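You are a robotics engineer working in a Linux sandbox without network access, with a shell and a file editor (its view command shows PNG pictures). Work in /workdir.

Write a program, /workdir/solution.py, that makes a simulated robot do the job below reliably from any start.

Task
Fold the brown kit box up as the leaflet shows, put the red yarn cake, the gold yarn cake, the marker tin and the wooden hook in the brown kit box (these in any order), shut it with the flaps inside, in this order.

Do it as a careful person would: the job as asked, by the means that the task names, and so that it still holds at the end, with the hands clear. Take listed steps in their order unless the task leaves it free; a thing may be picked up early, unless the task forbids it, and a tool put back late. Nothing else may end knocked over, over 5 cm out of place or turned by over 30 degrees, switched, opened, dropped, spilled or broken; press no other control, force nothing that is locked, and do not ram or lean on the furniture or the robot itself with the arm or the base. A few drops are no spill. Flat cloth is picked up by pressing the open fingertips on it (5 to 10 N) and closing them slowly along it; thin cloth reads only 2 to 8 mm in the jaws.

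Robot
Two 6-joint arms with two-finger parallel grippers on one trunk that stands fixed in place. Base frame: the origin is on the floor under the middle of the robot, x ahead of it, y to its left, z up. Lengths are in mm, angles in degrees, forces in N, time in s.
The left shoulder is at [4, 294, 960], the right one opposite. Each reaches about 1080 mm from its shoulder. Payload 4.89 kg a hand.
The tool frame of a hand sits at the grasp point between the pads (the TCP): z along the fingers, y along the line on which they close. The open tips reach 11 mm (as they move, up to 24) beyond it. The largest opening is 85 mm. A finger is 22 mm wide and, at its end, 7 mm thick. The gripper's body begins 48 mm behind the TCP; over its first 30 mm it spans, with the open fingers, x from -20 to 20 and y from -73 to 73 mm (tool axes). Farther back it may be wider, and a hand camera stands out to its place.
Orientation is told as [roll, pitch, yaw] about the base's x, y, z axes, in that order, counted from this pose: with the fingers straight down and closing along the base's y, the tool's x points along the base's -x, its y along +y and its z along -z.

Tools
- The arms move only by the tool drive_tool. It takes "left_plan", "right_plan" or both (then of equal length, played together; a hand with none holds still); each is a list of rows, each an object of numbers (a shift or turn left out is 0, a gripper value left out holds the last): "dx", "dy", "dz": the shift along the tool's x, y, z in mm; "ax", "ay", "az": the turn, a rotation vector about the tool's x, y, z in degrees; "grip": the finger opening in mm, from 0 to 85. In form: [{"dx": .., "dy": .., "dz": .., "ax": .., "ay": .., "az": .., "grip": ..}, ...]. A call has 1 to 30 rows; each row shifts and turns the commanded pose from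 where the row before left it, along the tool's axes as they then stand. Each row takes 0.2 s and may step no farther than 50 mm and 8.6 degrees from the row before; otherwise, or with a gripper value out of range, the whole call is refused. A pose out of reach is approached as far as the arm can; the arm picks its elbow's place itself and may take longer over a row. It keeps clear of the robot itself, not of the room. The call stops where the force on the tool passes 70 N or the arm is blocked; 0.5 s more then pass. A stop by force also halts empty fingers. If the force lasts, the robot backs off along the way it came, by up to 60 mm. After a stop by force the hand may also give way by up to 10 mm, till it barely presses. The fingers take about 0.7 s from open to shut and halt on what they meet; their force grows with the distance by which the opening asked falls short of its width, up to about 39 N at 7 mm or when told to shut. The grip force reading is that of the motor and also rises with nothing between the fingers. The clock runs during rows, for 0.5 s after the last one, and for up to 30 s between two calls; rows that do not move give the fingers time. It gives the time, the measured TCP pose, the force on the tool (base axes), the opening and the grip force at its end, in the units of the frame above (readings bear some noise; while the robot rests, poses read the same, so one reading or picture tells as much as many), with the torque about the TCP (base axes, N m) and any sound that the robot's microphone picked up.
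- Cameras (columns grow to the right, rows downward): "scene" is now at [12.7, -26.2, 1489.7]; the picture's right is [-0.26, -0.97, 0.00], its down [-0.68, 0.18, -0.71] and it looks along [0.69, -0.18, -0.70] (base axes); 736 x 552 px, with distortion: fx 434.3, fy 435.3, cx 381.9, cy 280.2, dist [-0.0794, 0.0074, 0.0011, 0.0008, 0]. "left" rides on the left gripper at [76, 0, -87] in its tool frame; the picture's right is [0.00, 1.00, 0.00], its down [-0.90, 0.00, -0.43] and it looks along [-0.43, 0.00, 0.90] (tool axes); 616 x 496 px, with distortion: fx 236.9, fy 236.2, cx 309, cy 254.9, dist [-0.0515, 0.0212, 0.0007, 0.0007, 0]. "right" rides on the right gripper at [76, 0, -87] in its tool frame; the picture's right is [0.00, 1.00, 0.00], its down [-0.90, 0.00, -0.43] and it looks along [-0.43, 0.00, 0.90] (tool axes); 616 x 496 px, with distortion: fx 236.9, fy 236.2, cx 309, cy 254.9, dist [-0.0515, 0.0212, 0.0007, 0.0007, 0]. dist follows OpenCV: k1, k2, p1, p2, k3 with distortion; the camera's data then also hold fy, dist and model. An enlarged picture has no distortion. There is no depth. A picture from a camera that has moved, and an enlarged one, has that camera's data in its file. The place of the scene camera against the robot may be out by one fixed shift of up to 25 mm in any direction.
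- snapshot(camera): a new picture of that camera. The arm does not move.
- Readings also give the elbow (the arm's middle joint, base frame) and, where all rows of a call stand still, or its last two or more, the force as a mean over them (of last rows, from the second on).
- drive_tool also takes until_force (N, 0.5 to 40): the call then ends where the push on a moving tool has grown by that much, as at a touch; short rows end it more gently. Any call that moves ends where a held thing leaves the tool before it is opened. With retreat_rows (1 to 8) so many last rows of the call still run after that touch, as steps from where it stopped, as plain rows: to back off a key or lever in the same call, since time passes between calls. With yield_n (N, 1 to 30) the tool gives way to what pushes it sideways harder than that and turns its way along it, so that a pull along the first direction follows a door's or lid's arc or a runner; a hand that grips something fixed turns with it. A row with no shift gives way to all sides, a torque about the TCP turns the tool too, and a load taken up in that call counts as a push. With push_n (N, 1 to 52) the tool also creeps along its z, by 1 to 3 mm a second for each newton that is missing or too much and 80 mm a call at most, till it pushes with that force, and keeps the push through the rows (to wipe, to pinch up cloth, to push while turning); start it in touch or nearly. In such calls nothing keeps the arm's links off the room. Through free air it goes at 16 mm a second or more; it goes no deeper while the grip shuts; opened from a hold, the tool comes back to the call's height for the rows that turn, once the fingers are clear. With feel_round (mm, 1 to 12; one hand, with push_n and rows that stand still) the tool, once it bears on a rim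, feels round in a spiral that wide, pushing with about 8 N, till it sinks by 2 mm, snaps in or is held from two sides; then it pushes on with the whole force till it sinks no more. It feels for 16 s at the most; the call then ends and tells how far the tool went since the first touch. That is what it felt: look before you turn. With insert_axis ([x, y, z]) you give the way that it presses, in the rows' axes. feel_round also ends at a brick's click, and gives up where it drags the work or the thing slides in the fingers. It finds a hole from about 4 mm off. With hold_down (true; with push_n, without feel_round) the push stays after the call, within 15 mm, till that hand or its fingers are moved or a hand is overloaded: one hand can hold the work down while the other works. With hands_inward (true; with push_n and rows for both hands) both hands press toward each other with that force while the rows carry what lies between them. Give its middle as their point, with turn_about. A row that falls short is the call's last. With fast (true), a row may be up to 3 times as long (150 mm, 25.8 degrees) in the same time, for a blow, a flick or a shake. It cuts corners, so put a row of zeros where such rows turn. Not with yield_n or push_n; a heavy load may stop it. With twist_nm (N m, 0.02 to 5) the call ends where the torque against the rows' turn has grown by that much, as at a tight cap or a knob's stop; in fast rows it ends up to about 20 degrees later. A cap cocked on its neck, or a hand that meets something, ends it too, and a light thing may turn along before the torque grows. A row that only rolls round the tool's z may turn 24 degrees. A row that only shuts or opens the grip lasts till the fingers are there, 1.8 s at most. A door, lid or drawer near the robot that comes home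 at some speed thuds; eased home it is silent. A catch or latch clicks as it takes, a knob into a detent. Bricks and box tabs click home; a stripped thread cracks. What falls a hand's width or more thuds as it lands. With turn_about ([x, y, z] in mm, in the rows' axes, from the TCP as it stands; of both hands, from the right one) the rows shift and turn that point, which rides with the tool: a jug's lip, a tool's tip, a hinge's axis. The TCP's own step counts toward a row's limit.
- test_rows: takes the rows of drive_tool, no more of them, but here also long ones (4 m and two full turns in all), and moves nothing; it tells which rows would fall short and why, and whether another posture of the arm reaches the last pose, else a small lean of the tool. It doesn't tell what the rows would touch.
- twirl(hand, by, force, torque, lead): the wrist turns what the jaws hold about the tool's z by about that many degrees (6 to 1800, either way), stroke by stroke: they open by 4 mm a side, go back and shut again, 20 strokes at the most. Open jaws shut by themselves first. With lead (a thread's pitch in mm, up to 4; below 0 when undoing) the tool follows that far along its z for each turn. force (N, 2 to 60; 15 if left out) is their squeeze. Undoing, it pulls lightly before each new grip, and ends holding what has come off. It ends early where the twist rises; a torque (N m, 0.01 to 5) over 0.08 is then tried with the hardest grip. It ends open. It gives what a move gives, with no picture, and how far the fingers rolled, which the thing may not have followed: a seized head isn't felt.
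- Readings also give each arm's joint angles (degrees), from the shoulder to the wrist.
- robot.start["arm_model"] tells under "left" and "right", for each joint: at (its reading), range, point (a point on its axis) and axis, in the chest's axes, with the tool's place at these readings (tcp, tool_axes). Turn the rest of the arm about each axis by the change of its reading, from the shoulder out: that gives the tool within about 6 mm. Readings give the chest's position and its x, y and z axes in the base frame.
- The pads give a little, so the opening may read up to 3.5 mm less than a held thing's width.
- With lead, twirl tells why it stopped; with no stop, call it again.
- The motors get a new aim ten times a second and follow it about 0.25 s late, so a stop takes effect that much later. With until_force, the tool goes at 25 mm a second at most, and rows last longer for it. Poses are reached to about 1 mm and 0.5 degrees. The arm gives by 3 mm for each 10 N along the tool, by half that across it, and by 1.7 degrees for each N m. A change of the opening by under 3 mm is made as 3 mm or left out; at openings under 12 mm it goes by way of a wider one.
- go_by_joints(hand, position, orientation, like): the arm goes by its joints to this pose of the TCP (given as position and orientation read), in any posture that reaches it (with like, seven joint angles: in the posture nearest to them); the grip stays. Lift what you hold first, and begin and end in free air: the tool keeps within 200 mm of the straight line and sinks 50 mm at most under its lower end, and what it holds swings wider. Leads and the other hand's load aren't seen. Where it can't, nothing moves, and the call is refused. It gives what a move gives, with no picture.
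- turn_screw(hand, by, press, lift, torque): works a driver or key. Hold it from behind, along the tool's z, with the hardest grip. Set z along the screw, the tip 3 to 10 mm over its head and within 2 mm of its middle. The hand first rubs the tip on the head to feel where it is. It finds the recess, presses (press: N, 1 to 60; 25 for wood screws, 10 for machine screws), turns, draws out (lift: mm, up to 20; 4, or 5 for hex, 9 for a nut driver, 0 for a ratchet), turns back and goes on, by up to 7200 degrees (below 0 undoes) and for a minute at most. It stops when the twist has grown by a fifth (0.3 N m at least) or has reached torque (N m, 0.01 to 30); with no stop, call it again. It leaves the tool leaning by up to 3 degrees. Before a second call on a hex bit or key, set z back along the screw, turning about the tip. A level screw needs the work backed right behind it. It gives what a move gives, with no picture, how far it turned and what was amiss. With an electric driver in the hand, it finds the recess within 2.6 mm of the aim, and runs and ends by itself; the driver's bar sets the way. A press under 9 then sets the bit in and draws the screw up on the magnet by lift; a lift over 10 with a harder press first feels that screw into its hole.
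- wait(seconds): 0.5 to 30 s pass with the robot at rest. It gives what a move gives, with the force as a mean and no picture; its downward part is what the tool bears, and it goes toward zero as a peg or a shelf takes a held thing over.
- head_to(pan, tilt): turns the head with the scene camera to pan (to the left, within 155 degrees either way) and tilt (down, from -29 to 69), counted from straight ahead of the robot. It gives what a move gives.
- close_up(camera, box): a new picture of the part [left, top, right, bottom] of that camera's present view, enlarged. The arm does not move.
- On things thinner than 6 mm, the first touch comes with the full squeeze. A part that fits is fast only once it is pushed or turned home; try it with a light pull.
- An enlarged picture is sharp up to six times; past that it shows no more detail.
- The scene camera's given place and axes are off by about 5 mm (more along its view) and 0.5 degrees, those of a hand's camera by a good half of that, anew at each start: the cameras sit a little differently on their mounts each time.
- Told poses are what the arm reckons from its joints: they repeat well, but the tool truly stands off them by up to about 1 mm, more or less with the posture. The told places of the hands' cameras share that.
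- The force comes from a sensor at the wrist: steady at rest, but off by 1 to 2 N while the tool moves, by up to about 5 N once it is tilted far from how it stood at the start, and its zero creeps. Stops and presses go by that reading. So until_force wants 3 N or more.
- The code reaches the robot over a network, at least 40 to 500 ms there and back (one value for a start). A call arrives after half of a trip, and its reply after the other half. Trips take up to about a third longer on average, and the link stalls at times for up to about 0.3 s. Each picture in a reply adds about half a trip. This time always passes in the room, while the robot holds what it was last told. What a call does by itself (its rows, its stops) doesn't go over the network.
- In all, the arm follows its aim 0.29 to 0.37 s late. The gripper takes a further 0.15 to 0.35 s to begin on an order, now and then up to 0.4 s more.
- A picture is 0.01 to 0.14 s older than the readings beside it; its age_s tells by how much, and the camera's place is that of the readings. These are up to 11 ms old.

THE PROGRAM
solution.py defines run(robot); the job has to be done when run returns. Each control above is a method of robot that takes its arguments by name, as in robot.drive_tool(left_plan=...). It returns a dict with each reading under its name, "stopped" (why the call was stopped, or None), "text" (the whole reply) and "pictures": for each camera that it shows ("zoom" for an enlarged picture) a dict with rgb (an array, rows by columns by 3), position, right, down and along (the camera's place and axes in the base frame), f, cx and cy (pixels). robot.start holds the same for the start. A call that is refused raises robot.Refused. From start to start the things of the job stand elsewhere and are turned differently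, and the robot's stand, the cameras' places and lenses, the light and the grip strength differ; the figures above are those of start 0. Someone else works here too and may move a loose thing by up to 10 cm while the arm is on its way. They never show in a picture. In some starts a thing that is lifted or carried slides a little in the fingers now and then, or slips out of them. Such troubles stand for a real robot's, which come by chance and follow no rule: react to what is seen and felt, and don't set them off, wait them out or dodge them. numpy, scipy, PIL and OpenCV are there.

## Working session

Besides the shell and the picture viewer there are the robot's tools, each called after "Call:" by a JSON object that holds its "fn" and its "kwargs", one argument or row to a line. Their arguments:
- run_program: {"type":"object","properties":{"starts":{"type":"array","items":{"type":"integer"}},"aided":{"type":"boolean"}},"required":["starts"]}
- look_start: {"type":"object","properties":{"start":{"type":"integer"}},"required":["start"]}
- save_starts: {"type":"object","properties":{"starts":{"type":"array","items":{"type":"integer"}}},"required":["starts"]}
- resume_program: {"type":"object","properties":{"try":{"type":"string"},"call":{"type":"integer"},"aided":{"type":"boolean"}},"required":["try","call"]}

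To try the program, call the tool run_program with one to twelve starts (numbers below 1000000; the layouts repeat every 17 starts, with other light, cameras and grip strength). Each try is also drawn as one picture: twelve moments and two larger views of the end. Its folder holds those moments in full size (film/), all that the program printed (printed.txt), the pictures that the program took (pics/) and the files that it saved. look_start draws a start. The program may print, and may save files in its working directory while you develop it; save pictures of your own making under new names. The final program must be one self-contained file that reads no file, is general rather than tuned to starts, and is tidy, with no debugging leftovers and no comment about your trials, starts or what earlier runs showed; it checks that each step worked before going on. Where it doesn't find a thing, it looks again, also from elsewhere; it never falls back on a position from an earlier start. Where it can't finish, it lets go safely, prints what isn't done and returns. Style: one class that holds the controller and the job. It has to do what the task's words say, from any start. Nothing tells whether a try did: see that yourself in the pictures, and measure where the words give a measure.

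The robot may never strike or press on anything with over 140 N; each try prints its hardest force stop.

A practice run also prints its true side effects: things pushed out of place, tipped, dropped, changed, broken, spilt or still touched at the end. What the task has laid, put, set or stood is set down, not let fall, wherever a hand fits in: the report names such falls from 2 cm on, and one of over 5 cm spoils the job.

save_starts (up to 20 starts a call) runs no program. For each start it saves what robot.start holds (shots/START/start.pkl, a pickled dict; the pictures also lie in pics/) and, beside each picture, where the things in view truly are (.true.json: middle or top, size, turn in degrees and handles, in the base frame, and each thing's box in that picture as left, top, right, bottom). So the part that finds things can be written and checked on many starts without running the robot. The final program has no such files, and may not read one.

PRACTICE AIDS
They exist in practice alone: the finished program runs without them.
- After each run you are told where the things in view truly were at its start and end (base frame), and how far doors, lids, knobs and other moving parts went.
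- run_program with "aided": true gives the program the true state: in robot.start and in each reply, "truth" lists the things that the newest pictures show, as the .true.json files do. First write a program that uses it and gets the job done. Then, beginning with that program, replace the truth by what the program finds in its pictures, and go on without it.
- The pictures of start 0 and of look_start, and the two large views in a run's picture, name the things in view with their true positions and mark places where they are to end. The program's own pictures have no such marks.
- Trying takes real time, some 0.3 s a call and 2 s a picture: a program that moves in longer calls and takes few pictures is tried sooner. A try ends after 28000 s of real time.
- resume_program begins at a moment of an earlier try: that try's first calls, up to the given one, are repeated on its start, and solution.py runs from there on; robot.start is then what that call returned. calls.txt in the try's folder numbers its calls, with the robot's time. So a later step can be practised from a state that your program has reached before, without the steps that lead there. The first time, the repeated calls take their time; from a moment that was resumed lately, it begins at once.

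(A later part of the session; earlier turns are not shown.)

View /workdir/runs/030_start6/b.png

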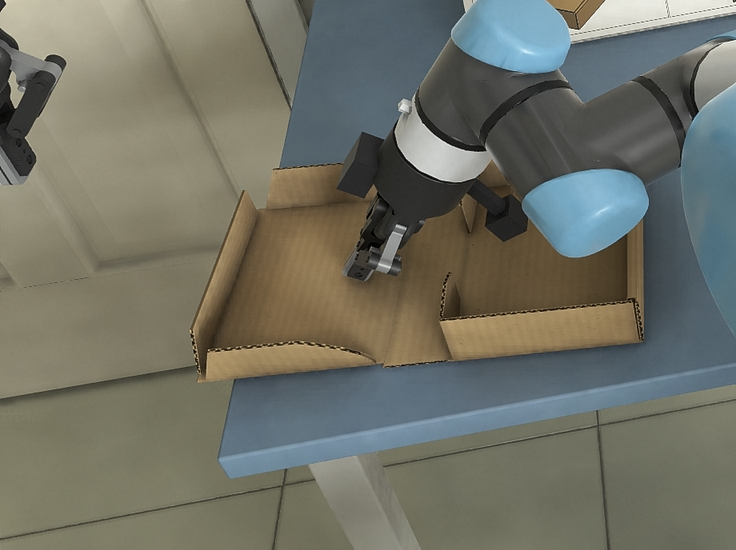

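```bash
cd /workdir && ls && cat dev/lib.py && cat dev/e8.py && cat mk pr
```

```text
__pycache__
dev
geo.py
mk
pics
pr
runs
shots
show_truth.py
solution.py
start0
import json, math, time
import numpy as np, cv2
from PIL import Image
from scipy.spatial.transform import Rotation as Rot
np.set_printoptions(precision=1, suppress=True, linewidth=200)
R0=np.diag([-1.,1.,-1.])
def rotm(axis,deg):
    a=np.array(axis,float); return Rot.from_rotvec(a/np.linalg.norm(a)*math.radians(deg)).as_matrix()
def from_rpy(o): return Rot.from_euler('xyz',o,degrees=True).as_matrix()@R0
def to_rpy(R): return Rot.from_matrix(R@R0).as_euler('xyz',degrees=True)
def V(*a): return np.array(a,float)
def frame(z,y):
    z=V(*z); z/=np.linalg.norm(z); y=V(*y); y=y-z*(y@z); y/=np.linalg.norm(y)
    return np.column_stack([np.cross(y,z),y,z])
SH={'left side':'LS','right side':'RS','left front ear':'LF','right front ear':'RF','left back ear':'LB','right back ear':'RB','front wall':'FW','wall top':'WT','inner wall':'IW','back wall':'BW','lid':'LID','lid flap':'FL','left lid wing':'LW','right lid wing':'RW'}
class Dev:
    def __init__(s,robot):
        s.robot=robot; s.r=robot.start; s.cmd={}; s.n=0; s.T={}
        s.grip={h:s.r[h+'_grip_width'] for h in ('left','right')}
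        for h in ('left','right'): s.sync(h)
        s.upd(s.r)
        if 'brown kit box' in s.T: s.setbox()
    def upd(s,r):
        if 'left_position' in r: s.r=r
        s.fresh=set()
        for t in r.get('truth') or []: s.T[t['name']]=t; s.fresh.add(t['name'])
        return r
    def setbox(s):
        b=s.T['brown kit box']; s.O=V(b['centre'][0],b['centre'][1],740); s.B=rotm([0,0,1],b['yaw'])
        if 'brown kit box inside' in s.T:
            b=s.T['brown kit box inside']; s.B=rotm([0,0,1],b['yaw']); s.O=V(b['top'][0],b['top'][1],740)-s.B@V(0,1.7,0)
    def meas(s,h): return V(*s.r[h+'_position']),from_rpy(s.r[h+'_orientation'])
    def sync(s,h): s.cmd[h]=s.meas(h)
    def W(s,p): return s.O+s.B@V(*p)
    def L(s,p): return s.B.T@(V(*p)-s.O)
    def tiplen(s,g): return np.interp(g,[0,20,40,60,85],[24,23.5,21.5,18,11])
    def st(s,tag='',hands=('left','right')):
        o=f"[{s.n}] {tag} t={s.r['t']:.0f}"
        for h in hands:
            p,R=s.meas(h)
            tip=p+R[:,2]*s.tiplen(s.r[h+'_grip_width'])
            o+=f" {h[0].upper()} tip{s.L(tip)} F{s.B.T@V(*s.r[h+'_contact_force'])} g{s.r[h+'_grip_width']:.0f}"
            e=np.linalg.norm(p-s.cmd[h][0])
            if e>3: o+=f' ERR{e:.0f}'
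        b=s.T.get('brown kit box inside')
        if b: o+=f" box{s.L(b['top'])-V(0,1.7,3)} {b['yaw']:.0f}"
        o+=' '+' '.join(f"{v}={s.T['brown kit box '+k]['now']:.0f}" for k,v in SH.items() if 'brown kit box '+k in s.fresh and abs(s.T['brown kit box '+k]['now'])>.5)
        if s.r.get('stopped'): o+=' STOP '+s.r['stopped']
        for k in s.r:
            if 'sound' in k or 'heard' in k: o+=f' {k}:{s.r[k]}'
        print(o)
    def call(s,name,**k):
        s.n+=1; return s.upd(getattr(s.robot,name)(**k))
    def path(s,way,step=30,turn=7,**kw):
        """way: {hand:[(p,R,grip)...]} world TCP poses, same count for both hands"""
        n=len(next(iter(way.values()))); rows={h:[] for h in way}; poses={h:[] for h in way}
        cur={h:s.cmd[h] for h in way}
        for i in range(n):
            m=1
            for h in way:
                p,R,g=way[h][i]; p0,Ra=cur[h]
                m=max(m,math.ceil(np.linalg.norm(p-p0)/step-1e-6),math.ceil(math.degrees(Rot.from_matrix(Ra.T@R).magnitude())/turn-1e-6))
            for h in way:
                p,R,g=way[h][i]; p0,Ra=cur[h]; rv=Rot.from_matrix(Ra.T@R).as_rotvec()
                pp,Rp=p0,Ra
                for j in range(1,m+1):
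                    q=p0+(p-p0)*j/m; Q=Ra@Rot.from_rotvec(rv*j/m).as_matrix()
                    d=Rp.T@(q-pp); a=np.degrees(rv/m)
                    row=dict(zip(('dx','dy','dz','ax','ay','az'),map(float,[*d,*a])))
                    if g is not None: row['grip']=float(g); s.grip[h]=g
                    rows[h].append(row); poses[h].append((q,Q)); pp,Rp=q,Q
                cur[h]=(p,R)
        N=len(next(iter(rows.values())))
        for a in range(0,N,30):
            r=s.call('drive_tool',**{h+'_plan':rows[h][a:a+30] for h in way},**kw)
            for h in way: s.cmd[h]=poses[h][min(a+29,N-1)]
            if r['stopped'] or 'push_n' in kw or 'yield_n' in kw:
                for h in way: s.sync(h)
                if r['stopped']: break
        return r
    def tp(s,h,tip,R,g=None):
        """tip and R in the box frame -> world TCP pose"""
        Rw=s.B@R; gg=s.grip[h] if g is None else g
        return (s.W(tip)-Rw[:,2]*s.tiplen(gg),Rw,g)
    def go(s,h,tip,R,g=None,**kw): return s.path({h:[s.tp(h,tip,R,g)]},**kw)
    def gos(s,h,tips,R,g=None,**kw): return s.path({h:[s.tp(h,t,R,g) for t in tips]},**kw)
    def snap(s,cam,name,box=None):
        r=s.call('snapshot',camera=cam) if box is None else s.call('close_up',camera=cam,box=[int(b) for b in box])
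        p=r['pictures'][cam if box is None else 'zoom']
        if name: Image.fromarray(p['rgb']).save(name+'.png')
        return p
    def proj(s,pic,P):
        d=V(*P)-pic['position']; z=d@pic['along']
        return V(pic['cx']+pic['f']*(d@pic['right'])/z,pic['cy']+pic['f']*(d@pic['down'])/z)
    def see(s,name,at=(0,0,30),w=200,cam='scene'):
        if cam=='scene':
            if not hasattr(s,'scenepic'): s.scenepic=s.snap('scene',None)
            pic=s.scenepic
        else: pic=s.snap(cam,None)
        c=s.proj(pic,s.W(at)); H,Wd=pic['rgb'].shape[:2]; h=w*H/Wd
        c=np.clip(c,[w/2,h/2],[Wd-w/2,H-h/2])
        return s.snap(cam,name,[c[0]-w/2,c[1]-h/2,c[0]+w/2,c[1]+h/2])
def ori(yaw=0,lean=0,az=0):
    """fingers down, rolled by yaw; then the hand's body leaned by `lean` toward azimuth az"""
    a=math.radians(az)
    return rotm([-math.sin(a),math.cos(a),0],lean)@rotm([0,0,1],yaw)@R0
def still(d,h,n=2,**kw): return d.path({h:[(*d.cmd[h],None)]*n},**kw)
def tipof(d,h):
    p,R=d.meas(h); return d.L(p+R[:,2]*d.tiplen(d.r[h+'_grip_width']))
def hold(d,h,at,R,n=15):
    d.go(h,(at[0],at[1],90),R,0); d.go(h,(at[0],at[1],12),R); d.go(h,(at[0],at[1],-3),R,until_force=3)
    still(d,h,5,push_n=n,hold_down=True); d.st('hold',[h])
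_log=open('log.txt','w',buffering=1)
import builtins
def print(*a): builtins.print(*a,file=_log)
def hold(d,h,at,R,n=25):
    d.go(h,(at[0],at[1],90),R,0); d.go(h,(at[0],at[1],12),R); d.go(h,(at[0],at[1],-3),R,until_force=3)
    still(d,h,5,push_n=n,hold_down=True,insert_axis=[float(x) for x in R.T@V(0,0,-1)]); d.st('hold',[h])
def settle(d,h,tip,R,g=None):
    d.go(h,tip,R,g); d.sync(h); d.go(h,tip,R,g)
def axis(R,v): return [float(x) for x in R.T@V(*v)]
def hold(d,h,at,R,n=25,bias=(0,0)):
    d.go(h,(at[0],at[1],90),R,0); d.go(h,(at[0],at[1],12),R); d.go(h,(at[0],at[1],-3),R,until_force=3)
    p,Q=d.cmd[h]; b=d.B@V(*bias,0)
    d.path({h:[(p+b*k,Q,None) for k in (0,0,0,.3,.6,1,1)]},push_n=n,hold_down=True,insert_axis=axis(R,(0,0,-1))); d.st('hold',[h])
def rel(d,h,steps,**kw):
    """steps: list of (shift in box frame, turn matrix in box frame or None, pivot offset)"""
    p,R=d.cmd[h]; w=[]
    for s in steps:
        p=p+d.B@V(*s); w.append((p,R,None))
    return d.path({h:w},**kw)
Z=V(0,0,1)
def resync(d,h):
    p,R=d.meas(h); d.cmd[h]=(p-0.4*V(*d.r[h+'_contact_force']),R)
def lift(d,h,z=110):
    p,R=d.cmd[h]; t=d.L(p+R[:,2]*d.tiplen(d.grip[h]))
    d.path({h:[(p+Z*(z-t[2]),R,None)]}); d.sync(h)
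def park(d,h):
    lift(d,h,130)
    d.go(h,(-60,330,200) if h=='left' else (-60,-300,200),ori(0)); d.sync(h)
def slide(d,h,O,yaw):
    R=ori(0); at=V(0,50,0)
    d.go(h,at+Z*80,R,85); d.go(h,at+Z*12,R); d.go(h,at-Z*3,R,until_force=3)
    still(d,h,3,push_n=14)
    p,Q=d.cmd[h]; B=rotm(Z,yaw); T=B@d.B.T
    q=V(*O,740)+T@(p-d.O)
    d.path({h:[(q,T@Q,None),(q,T@Q,None)]},step=12,turn=3,push_n=14); d.st('slid',[h])
    lift(d,h,80); d.setbox(); print(d.O)
def fold(d,h,hinge,n,L,top,yaw,deep=.7,N=13):
    n=V(*n,0); hinge=V(*hinge,1.5); az=math.degrees(math.atan2(-n[1],-n[0]))
    R=ori(yaw,6,az); off=n*11+Z*1.1
    def P(s,z): return hinge+n*s+Z*(z-1.5)+off
    d.go(h,P(L+6,90),R,0); settle(d,h,P(L+6,6),R)
    d.go(h,P(L+6,-deep),R); d.go(h,P(L+1,-deep),R)
    kw=dict(push_n=N,insert_axis=axis(R,-n))
    rel(d,h,[(0,0,0)]*3,**kw); d.st('push',[h])
    s0=(tipof(d,h)-off-hinge)@n-L
    rel(d,h,[Z*L/20.8-n*.3*k for k in range(10)],**kw); d.st('lift',[h]); resync(d,h)
    def at(phi):
        a=math.radians(phi); down=np.interp(phi,[55,90],[deep+2,12])
        if phi<=96: return P(s0+L*math.cos(a)+1.5*math.sin(a)-np.interp(phi,[30,60],[3,1]),1.5+L*math.sin(a)-1.5*math.cos(a)-down)
        r=L-12
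        return P(s0+r*math.cos(a)+1.5*math.sin(a),1.5+r*math.sin(a)-1.5*math.cos(a))
    d.gos(h,[at(p) for p in (40,50,60,70,80,90)],R); d.st('90',[h])
    d.gos(h,[at(p) for p in np.linspace(100,top,6)],R); d.st('top',[h])
    d.gos(h,[at(p) for p in np.linspace(top-10,100,4)]+[at(90)+n*10,at(90)+n*15+Z*50],R); d.sync(h); d.st('rel',[h])
def ear(d,h,su,sv,top,R,z=14,r=46):
    hinge=V(su*96.5,sv*73.3,0); out=V(su,0,0); along=V(0,sv,0)
    def at(phi):
        a=math.radians(phi); e=along*math.cos(a)-out*math.sin(a); nrm=out*math.cos(a)+along*math.sin(a)
        corners=[R[:,0]*i*11+R[:,1]*j*6.5 for i in(-1,1) for j in(-1,1)]+[R[:,0]*i*7.5+R[:,1]*j*13 for i in(-1,1) for j in(-1,1)]
        return hinge+e*r+nrm*(1.5+max(c@nrm for c in corners))+Z*z
    d.go(h,at(-25)+Z*75,R,0); d.go(h,at(-25),R)
    d.gos(h,[at(p) for p in np.linspace(-10,90,8)],R); d.st('e90',[h])
    d.gos(h,[at(p) for p in np.linspace(100,top,5)],R); d.st('etop',[h])
    d.gos(h,[at(p) for p in np.linspace(top-15,60,5)]+[at(60)+Z*75],R); d.st('erel',[h])
def raise_front(d,h,N=7,u=0):
    L=109.5; n=V(0,-1,0); hinge=V(u,-76.5,1.5); R=ori(0,6,90); off=n*6.5+Z*.7; deep=.7
    def P(s,z): return hinge+n*s+Z*(z-1.5)+off
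    d.go(h,P(L+7,90),R,0); settle(d,h,P(L+7,6),R)
    d.go(h,P(L+7,-deep),R); d.go(h,P(L+2,-deep),R)
    kw=dict(push_n=N,insert_axis=axis(R,-n))
    rel(d,h,[(0,0,0)]*4,**kw); d.st('push',[h])
    s0=(tipof(d,h)-off-hinge)@n-L
    rel(d,h,[Z*4-n*.35*k for k in range(12)],**kw); d.st('lift',[h]); resync(d,h)
    def at(phi):
        a=math.radians(phi); down=np.interp(phi,[55,90],[deep+2,12])
        return P(s0+L*math.cos(a)+1.5*math.sin(a)-np.interp(phi,[30,60],[3,1]),1.5+L*math.sin(a)-1.5*math.cos(a)-down)
    for p in (35,45,55,65,75,85,90):
        d.gos(h,[at(p-5),at(p)],R); d.st(f'fw{p}',[h])
def raise_front(d,h,yaw=90,u=0):
    L=107.7; n=V(0,-1,0); hinge=V(u,-76.5,1.5); R=ori(yaw,6,90); off=n*(11 if yaw else 6.5)+Z*(1.1 if yaw else .7); deep=.7
    def P(s,z): return hinge+n*s+Z*(z-1.5)+off
    d.go(h,P(L+7,90),R,0); settle(d,h,P(L+7,6),R)
    d.go(h,P(L+7,-deep),R); d.go(h,P(L+2,-deep),R)
    ax=axis(R,-n)
    rel(d,h,[(0,0,0)]*4,push_n=10,insert_axis=ax); d.st('push',[h])
    s0=(tipof(d,h)-off-hinge)@n-L
    z=0
    for N,m in((10,5),(8,5),(6,5),(5,5)):
        zs=z+2.5*np.arange(m+1); z=zs[-1]; back=np.diff(1.25*(L-np.sqrt(L*L-zs**2)))
        rel(d,h,[Z*2.5-n*b for b in back],push_n=N,insert_axis=ax); d.st(f'lift{N}',[h])
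    resync(d,h)
    def at(phi):
        a=math.radians(phi); down=np.interp(phi,[55,90],[deep+2,12])
        return P(s0+L*math.cos(a)+1.5*math.sin(a)-np.interp(phi,[30,60],[4,2]),1.5+L*math.sin(a)-1.5*math.cos(a)-down)
    for p in (38,48,58,70,80,90):
        d.gos(h,[at(p-5),at(p)],R); d.st(f'fw{p}',[h])
def catch(d,h,hinge,n,L,yaw,N,deep=.7,to=30,end=65,tag=''):
    n=V(*n,0); hinge=V(*hinge,1.5); az=math.degrees(math.atan2(-n[1],-n[0]))
    R=ori(yaw,6,az); off=n*11+Z*1.1
    def P(s,z): return hinge+n*s+Z*(z-1.5)+off
    d.go(h,P(L+7,90),R,0); settle(d,h,P(L+7,6),R)
    d.go(h,P(L+7,-deep),R); d.go(h,P(L+2,-deep),R)
    kw=dict(push_n=N,insert_axis=axis(R,-n))
    rel(d,h,[(0,0,0)]*4,**kw); d.st('push',[h])
    s0=(tipof(d,h)-off-hinge)@n-L
    H=L*math.sin(math.radians(to)); zs=np.linspace(0,H,min(30,math.ceil(H/2.5))+1)
    back=np.diff((1.25 if L>60 else 1)*(L-np.sqrt(L*L-zs**2)))
    rel(d,h,[Z*zs[1]-n*b for b in back],**kw); d.st('lift',[h]); resync(d,h)
    p,Q=d.cmd[h]; e=d.L(p+Q[:,2]*24)-off-hinge-n*s0
    r0=math.hypot(e@n,e[2]); a0=math.degrees(math.atan2(e[2],e@n))
    def at(phi,r): a=math.radians(phi); return P(s0+r*math.cos(a),1.5+r*math.sin(a))
    d.gos(h,[at(p,r0) for p in np.linspace(a0,end,6)[1:]],R); d.st(f'arc r0={r0:.1f} s0={s0:.1f}',[h])
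    d.gos(h,[at(end-10,r0),at(end-20,r0),at(end-25,L+15),at(end-25,L+15)+Z*20],R); d.st('rel',[h])
    return s0
def pose(d,at,R,pt,g=None):
    """world TCP pose that puts the tool point pt at the box-frame point at"""
    Rw=d.B@R; return (d.W(at)-Rw@V(*pt),Rw,g)
def point(d,h,pt,cmd=False):
    p,R=d.cmd[h] if cmd else d.meas(h); return d.L(p+R@V(*pt))
def gait(d,h):
    L=107.7; G=40; n=V(0,-1,0); hinge=V(0,-76.5,1.5)
    # ori(90): tool x -> -v, tool y -> -u.  The card is met by the -x face.
    A=V(-11,26.5,21.5); Bp=V(-11,-26.5,21.5)
    base=ori(90,4,90); R=rotm(Z,-6)@base
    def P(s,z): return V(-26.5,-76.5-s,z)
    go=lambda w,**k:d.path({h:w},**k)
    go([pose(d,P(L+7,90),R,A,G)]); go([pose(d,P(L+7,6),R,A)]); d.sync(h); go([pose(d,P(L+7,6),R,A)])
    go([pose(d,P(L+7,-.7),R,A)]); go([pose(d,P(L+2,-.7),R,A)])
    def kw(N): return dict(push_n=N,insert_axis=axis(d.B.T@d.cmd[h][1],-n))
    def rep(t): d.st(f'{t} A{point(d,h,A)} B{point(d,h,Bp)}',[h])
    rel(d,h,[(0,0,0)]*4,**kw(9)); rep('push')
    rel(d,h,[Z*2.5-n*.12*k for k in range(8)],**kw(9)); rep('lift')
    a=point(d,h,A,True); R1=rotm((0,1,0),15)@R
    go([pose(d,a,R1,A)],turn=3); rep('roll')
    R2=rotm(Z,6)@R1; R3=rotm(Z,12)@R1
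    b=pose(d,a,R2,A); b2=d.L(b[0]+b[1]@Bp)
    go([b,pose(d,b2,R3,Bp)],turn=2); rep('yaw')
    for k in range(5):
        rel(d,h,[Z*3-n*(.9+.5*k)]*4,**kw(5.5)); rep('lift')
    resync(d,h); b=point(d,h,Bp,True); R=d.B.T@d.cmd[h][1]
    def at(phi): a=math.radians(phi); return V(b[0],-76.5-L*math.cos(a)-1.5,1.5+L*math.sin(a)-13)
    for p in (60,75,88): go([pose(d,at(p),R,Bp)],step=10); rep(f'fw{p}')
def sidepath(hinge,n,L,R=None):
    n=V(*n,0); hinge=V(*hinge,1.5)
    def at(phi,r=None):
        a=math.radians(phi)
        if phi<=96: s,z=L*math.cos(a)+1.5*math.sin(a),L*math.sin(a)-12
        else: r=r or L-12; s,z=r*math.cos(a)+1.5*math.sin(a),r*math.sin(a)-1.5*math.cos(a)
        return hinge+n*(s+11)+Z*z
    return at
def pushside(d,h,su,tops,w=0):
    R=ori(0); at=sidepath((su*96.5,0),(su,0),51.5)
    d.go(h,at(30)*V(1,1,0)+Z*95,R,0); d.go(h,at(30),R)
    for top in tops:
        up=[45,60,75,90]+([] if top<100 else list(np.linspace(100,top,5)))
        if top<100: up[-1]=top
        d.gos(h,[at(p) for p in up],R); d.st('top',[h])
        if w: d.call('wait',seconds=w)
        d.gos(h,[at(p) for p in up[-2::-1]],R); d.st('rel',[h])
    d.go(h,at(40)*V(1,1,0)+Z*95,R)
def roll(d,h,G=40):
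    R=ori(0); L=107.7
    d.go(h,(0,-150,110),d.B.T@d.cmd[h][1]); d.st('back',[h])
    def at(phi):
        a=math.radians(phi); return V(0,-76.5-L*math.cos(a)-1.5-13-G/2,1.5+L*math.sin(a)-13)
    d.go(h,(0,-210,110),R); d.go(h,at(35),R)
    d.gos(h,[at(p) for p in (45,60,70,80,90)],R); d.st('fw90',[h])
    for a in (10,20,35,50,65,80,90):
        r=44; t=math.radians(a)
        c=V(0,-76.5+r*math.sin(t)-1.5*math.cos(t),52.5+r*math.cos(t)+1.5*math.sin(t))
        d.go(h,c+V(0,-6.5-G/2,0),R); d.st(f'roll{a}',[h])
def ear(d,h,su,sv,top,R,z=12,r=46,w=2):
    hinge=V(su*96.5,sv*73.3,0); out=V(su,0,0); along=V(0,sv,0)
    def at(phi):
        a=math.radians(phi); e=along*math.cos(a)-out*math.sin(a); nrm=out*math.cos(a)+along*math.sin(a)
        corners=[R[:,0]*i*11+R[:,1]*j*6.5 for i in(-1,1) for j in(-1,1)]+[R[:,0]*i*7.5+R[:,1]*j*13 for i in(-1,1) for j in(-1,1)]
        return hinge+e*r+nrm*(1.5+max(c@nrm for c in corners))+Z*z
    d.go(h,at(-20)+Z*75,R,0); d.go(h,at(-20),R)
    d.gos(h,[at(p) for p in np.linspace(-10,top,14)],R); d.st('etop',[h])
    if w: d.call('wait',seconds=w)
    d.gos(h,[at(p) for p in np.linspace(top-15,70,7)]+[at(70)+Z*75],R); d.st('erel',[h])
def heard(d):
    t=d.r.get('text','')
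    i=[t.find(w) for w in ('click','sound','thud','heard') if w in t]
    if i: print('   HEARD',t[max(0,min(i)-60):min(i)+120].replace('\n',' | '))
def crease(d,h,hinge,n,L,top,yaw,N=13,deep=.7,w=2):
    catch(d,h,hinge,n,L,yaw,N,deep)
    R=ori(yaw); at=sidepath(hinge,n,L); nn=V(*n,0)
    def at2(p):
        q=at(p); q[2]=max(q[2],3); return q
    d.go(h,at2(20)+nn*6+Z*25,R); d.go(h,at2(20)+nn*6,R)
    up=[25,35,45,60,75,90]+list(np.linspace(100,top,7))
    d.gos(h,[at2(p) for p in up],R); d.st('top',[h])
    if w: d.call('wait',seconds=w)
    d.gos(h,[at2(p) for p in up[-2:2:-1]]+[at2(60)*V(1,1,0)+Z*90],R); d.st('rel',[h])
def run(robot):
    d=Dev(robot)
    d.see('s',(0,-50,30),120); d.setbox(); d.grip['left']=0
    resync(d,'left'); park(d,'left')
    hold(d,'right',(0,-15),ori(90,30,-90),25,(-2,0)); d.setbox()
    h='left'
    ear(d,h,-1,1,155,ori(0)); ear(d,h,1,1,155,ori(0))
    d.go(h,(0,330,150),ori(-90)); resync(d,'right'); lift(d,'right',120)
    hold(d,'right',(0,165),ori(90,35,-90),35,(-3,0)); d.setbox()
    crease(d,h,(0,270.5),(0,1),44.5,172,-90,17,4)
    d.see('a',(0,200,30),200); d.setbox()
    crease(d,h,(-92,215),(-1,0),44.5,150,0); d.setbox()
    crease(d,h,(92,215),(1,0),44.5,150,0)
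    park(d,h); d.st('end')
    d.see('b',(0,150,30),250)
#!/bin/bash
cd /workdir; cat dev/lib.py "${@/#/dev/}" > solution.py; python3 -m py_compile solution.py
#!/bin/bash
cd /workdir; d=$(ls -d runs/* | sort -V | tail -1); echo $d; sed 's/stopped in row/row/; s/the force on the tool changed by as much as was asked.*/touch/; s/  */ /g; s/\[ /[/g' $d/log.txt | sed "s/box\[-*0\. -*0\. -*0\.\] //" | cut -c1-${1:-230}
```

```bash
cd /workdir && ls runs dev pics && tail -30 runs/030_start6/calls.txt && cat runs/030_start6/log.txt | tail -40 | cut -c1-220
```

```text
dev:
e1.py
e2.py
e3.py
e4.py
e5.py
e6.py
e7.py
e8.py
lib.py
top.py
v2.py

pics:
blank.png
grip.png
leafs.png
sheet0.png
sheet1.png
sheet2.png
tops.png

runs:
002_start1
003_start6
004_start14
005_start6
006_start6
007_start6
008_start6
009_start6
010_start6
011_start6
012_start6
013_start6
014_start6
015_start6
016_start6
017_start6
018_start6
019_start6
020_start6
021_start6
022_start6
023_start6
024_start6
025_start6
026_start6
027_start6
028_start6
029_start6
030_start6
196 369.8 s drive_tool
197 370.9 s drive_tool
198 372.0 s drive_tool
199 373.1 s drive_tool
200 374.8 s drive_tool
201 377.5 s drive_tool
202 379.4 s drive_tool
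203 381.1 s drive_tool
204 382.4 s drive_tool
205 383.5 s drive_tool
206 387.0 s drive_tool
207 389.7 s wait
208 393.1 s drive_tool
209 396.1 s drive_tool
210 397.6 s drive_tool
211 398.9 s drive_tool
212 400.0 s drive_tool
213 401.1 s drive_tool
214 402.8 s drive_tool
215 405.5 s drive_tool
216 407.4 s drive_tool
217 409.3 s drive_tool
218 410.8 s drive_tool
219 411.8 s drive_tool
220 415.3 s drive_tool
221 418.0 s wait
222 421.3 s drive_tool
223 422.6 s drive_tool
224 425.2 s drive_tool
225 425.5 s close_up
[8] hold t=297 R tip[  0.  -14.9   8.3] F[-2.9 -2.7 24.6] g0 box[-0. -0. -0.] -6 LS=89 RS=89 LF=90 FW=89 WT=90 IW=90
[11] etop t=305 L tip[-64.9  37.5  10.9] F[ 0.2  0.5 -0.5] g0 box[-0. -0. -0.] -6 LS=90 RS=89 LF=90 LB=155 FW=89 WT=90 IW=90
[13] erel t=312 L tip[-58.9 104.   85.5] F[-0.4 -0.1 -0.7] g0 box[ 1.   0.1 -0. ] -6 LS=90 RS=89 LF=90 LB=88 FW=89 WT=90 IW=90
[16] etop t=319 L tip[63.6 38.1 10.7] F[-1.1  0.6  0.6] g0 box[ 1.   0.1 -0. ] -6 LS=90 RS=91 LF=90 LB=88 RB=155 FW=89 WT=90 IW=90
[18] erel t=325 L tip[ 58.4 104.9  85.6] F[-0.9 -0.4 -1. ] g0 box[ 1.   0.1 -0. ] -6 LS=90 RS=91 LF=90 LB=88 RB=87 FW=89 WT=90 IW=90
[24] hold t=338 R tip[  0.1 165.    9. ] F[-2.  -4.5 34.3] g0 box[ 1.   0.1 -0. ] -6 LS=90 RS=91 LB=88 RB=87 WT=90 IW=90
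[30] push t=345 L tip[  0.4 324.5  -2.7] F[-1.2 17.3  0.4] g0 box[-0. -0. -0.] -6 LS=90 RS=91 LB=88 RB=87 WT=90 IW=90 FL=1
[31] lift t=348 L tip[  0.7 317.7  20.8] F[-2.  11.1  1.6] g0 box[-0. -0. -0.] -6 LS=90 RS=91 LB=88 RB=87 WT=90 IW=90 FL=34
[32] arc r0=37.6 s0=-1.5 t=350 L tip[  0.2 297.9  37.3] F[1.2 3.8 0.8] g0 box[-0. -0. -0.] -6 LS=90 RS=91 LB=88 RB=87 WT=90 IW=90 FL=70
[33] rel t=352 L tip[ -1.4 325.9  59.9] F[-0.7 -0.2 -0.6] g0 box[-0. -0. -0.] -6 LS=90 RS=91 LB=88 RB=87 WT=90 IW=90 FL=33
[36] top t=358 L tip[ -0.9 248.8   8.5] F[-0.2  0.9  2.5] g0 box[-0. -0. -0.] -6 LS=90 RS=91 LB=88 RB=87 WT=90 IW=90 FL=170
[38] rel t=364 L tip[ -1.  305.6  88.8] F[-0.7 -0.5 -1.6] g0 box[-0. -0. -0.] -6 LS=90 RS=91 LB=88 RB=87 WT=90 IW=90 FL=97
[45] push t=375 L tip[-147.5  215.5    1.1] F[-11.2   2.7   3.7] g0 box[-0. -0. -0.] -6 LS=90 RS=91 LB=88 RB=87 WT=89 IW=90 FL=97
[46] lift t=378 L tip[-142.7  215.6   21.1] F[-9.2  2.2 -1.2] g0 box[-0. -0. -0.] -6 LS=90 RS=91 LB=88 RB=87 WT=89 IW=90 FL=97 LW=28
[47] arc r0=40.7 s0=-0.0 t=379 L tip[-122.   215.4   41. ] F[-6.6  0.9  2.7] g0 box[-0. -0. -0.] -6 LS=90 RS=91 LB=88 RB=87 WT=89 IW=90 FL=97 LW=68
[48] rel t=381 L tip[-149.8  215.4   62. ] F[-0.8 -0.5 -0.3] g0 box[-0. -0. -0.] -6 LS=90 RS=91 LB=88 RB=87 WT=89 IW=90 FL=97 LW=32
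[51] top t=387 L tip[-76.2 215.4  21.7] F[-4.1  1.2  1.7] g0 box[-0. -0. -0.] -6 LS=90 RS=91 LB=88 RB=87 WT=89 IW=90 FL=97 LW=146
[53] rel t=393 L tip[-127.5  215.8   91.5] F[-1.  -0.6 -1.1] g0 box[-0. -0. -0.] -6 LS=90 RS=91 LB=88 RB=87 WT=89 IW=90 FL=97 LW=82
[59] push t=403 L tip[143.9 214.9   1.2] F[12.2 -0.7  0.4] g0 box[-0.1  1.  -0. ] -6 LS=90 RS=91 LB=88 RB=87 WT=89 IW=90 FL=97 LW=82
[60] lift t=406 L tip[137.8 215.5  22.6] F[ 9.   1.3 -0.8] g0 box[-0.1  1.  -0. ] -5 LS=90 RS=91 LB=88 RB=87 WT=89 IW=90 FL=97 LW=82 RW=30
[61] arc r0=40.2 s0=-3.6 t=407 L tip[119.1 215.3  40.5] F[5.6 0.6 3. ] g0 ERR3 box[-0.1  1.  -0. ] -5 LS=90 RS=91 LB=88 RB=87 WT=89 IW=90 FL=97 LW=82 RW=66
[62] rel t=409 L tip[146.6 214.9  60.2] F[-1.  -0.2 -0.9] g0 box[-0.1  1.  -0. ] -5 LS=90 RS=91 LB=88 RB=87 WT=89 IW=90 FL=97 LW=82 RW=31
[65] top t=415 L tip[ 77.  214.8  21.5] F[ 0.1 -0.6  3.6] g0 box[-0.1  1.  -0. ] -5 LS=90 RS=91 LB=88 RB=87 WT=89 IW=90 FL=97 LW=82 RW=142
[67] rel t=421 L tip[128.2 215.1  90.1] F[-1.1 -0.3 -0.2] g0 box[-0.1  1.  -0. ] -5 LS=90 RS=91 LB=88 RB=87 WT=89 IW=90 FL=97 LW=82 RW=80
[69] end t=425 L tip[-60.2 331.1 200.4] F[-0.7  0.2 -0.3] g0 R tip[ -1.7 165.9   9. ] F[-3.1 -2.6 34.3] g0 box[-0.1  1.  -0. ] -5 LS=90 RS=91 LB=88 RB=87 WT=89 IW=90 FL=97 LW=82 RW=80
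```

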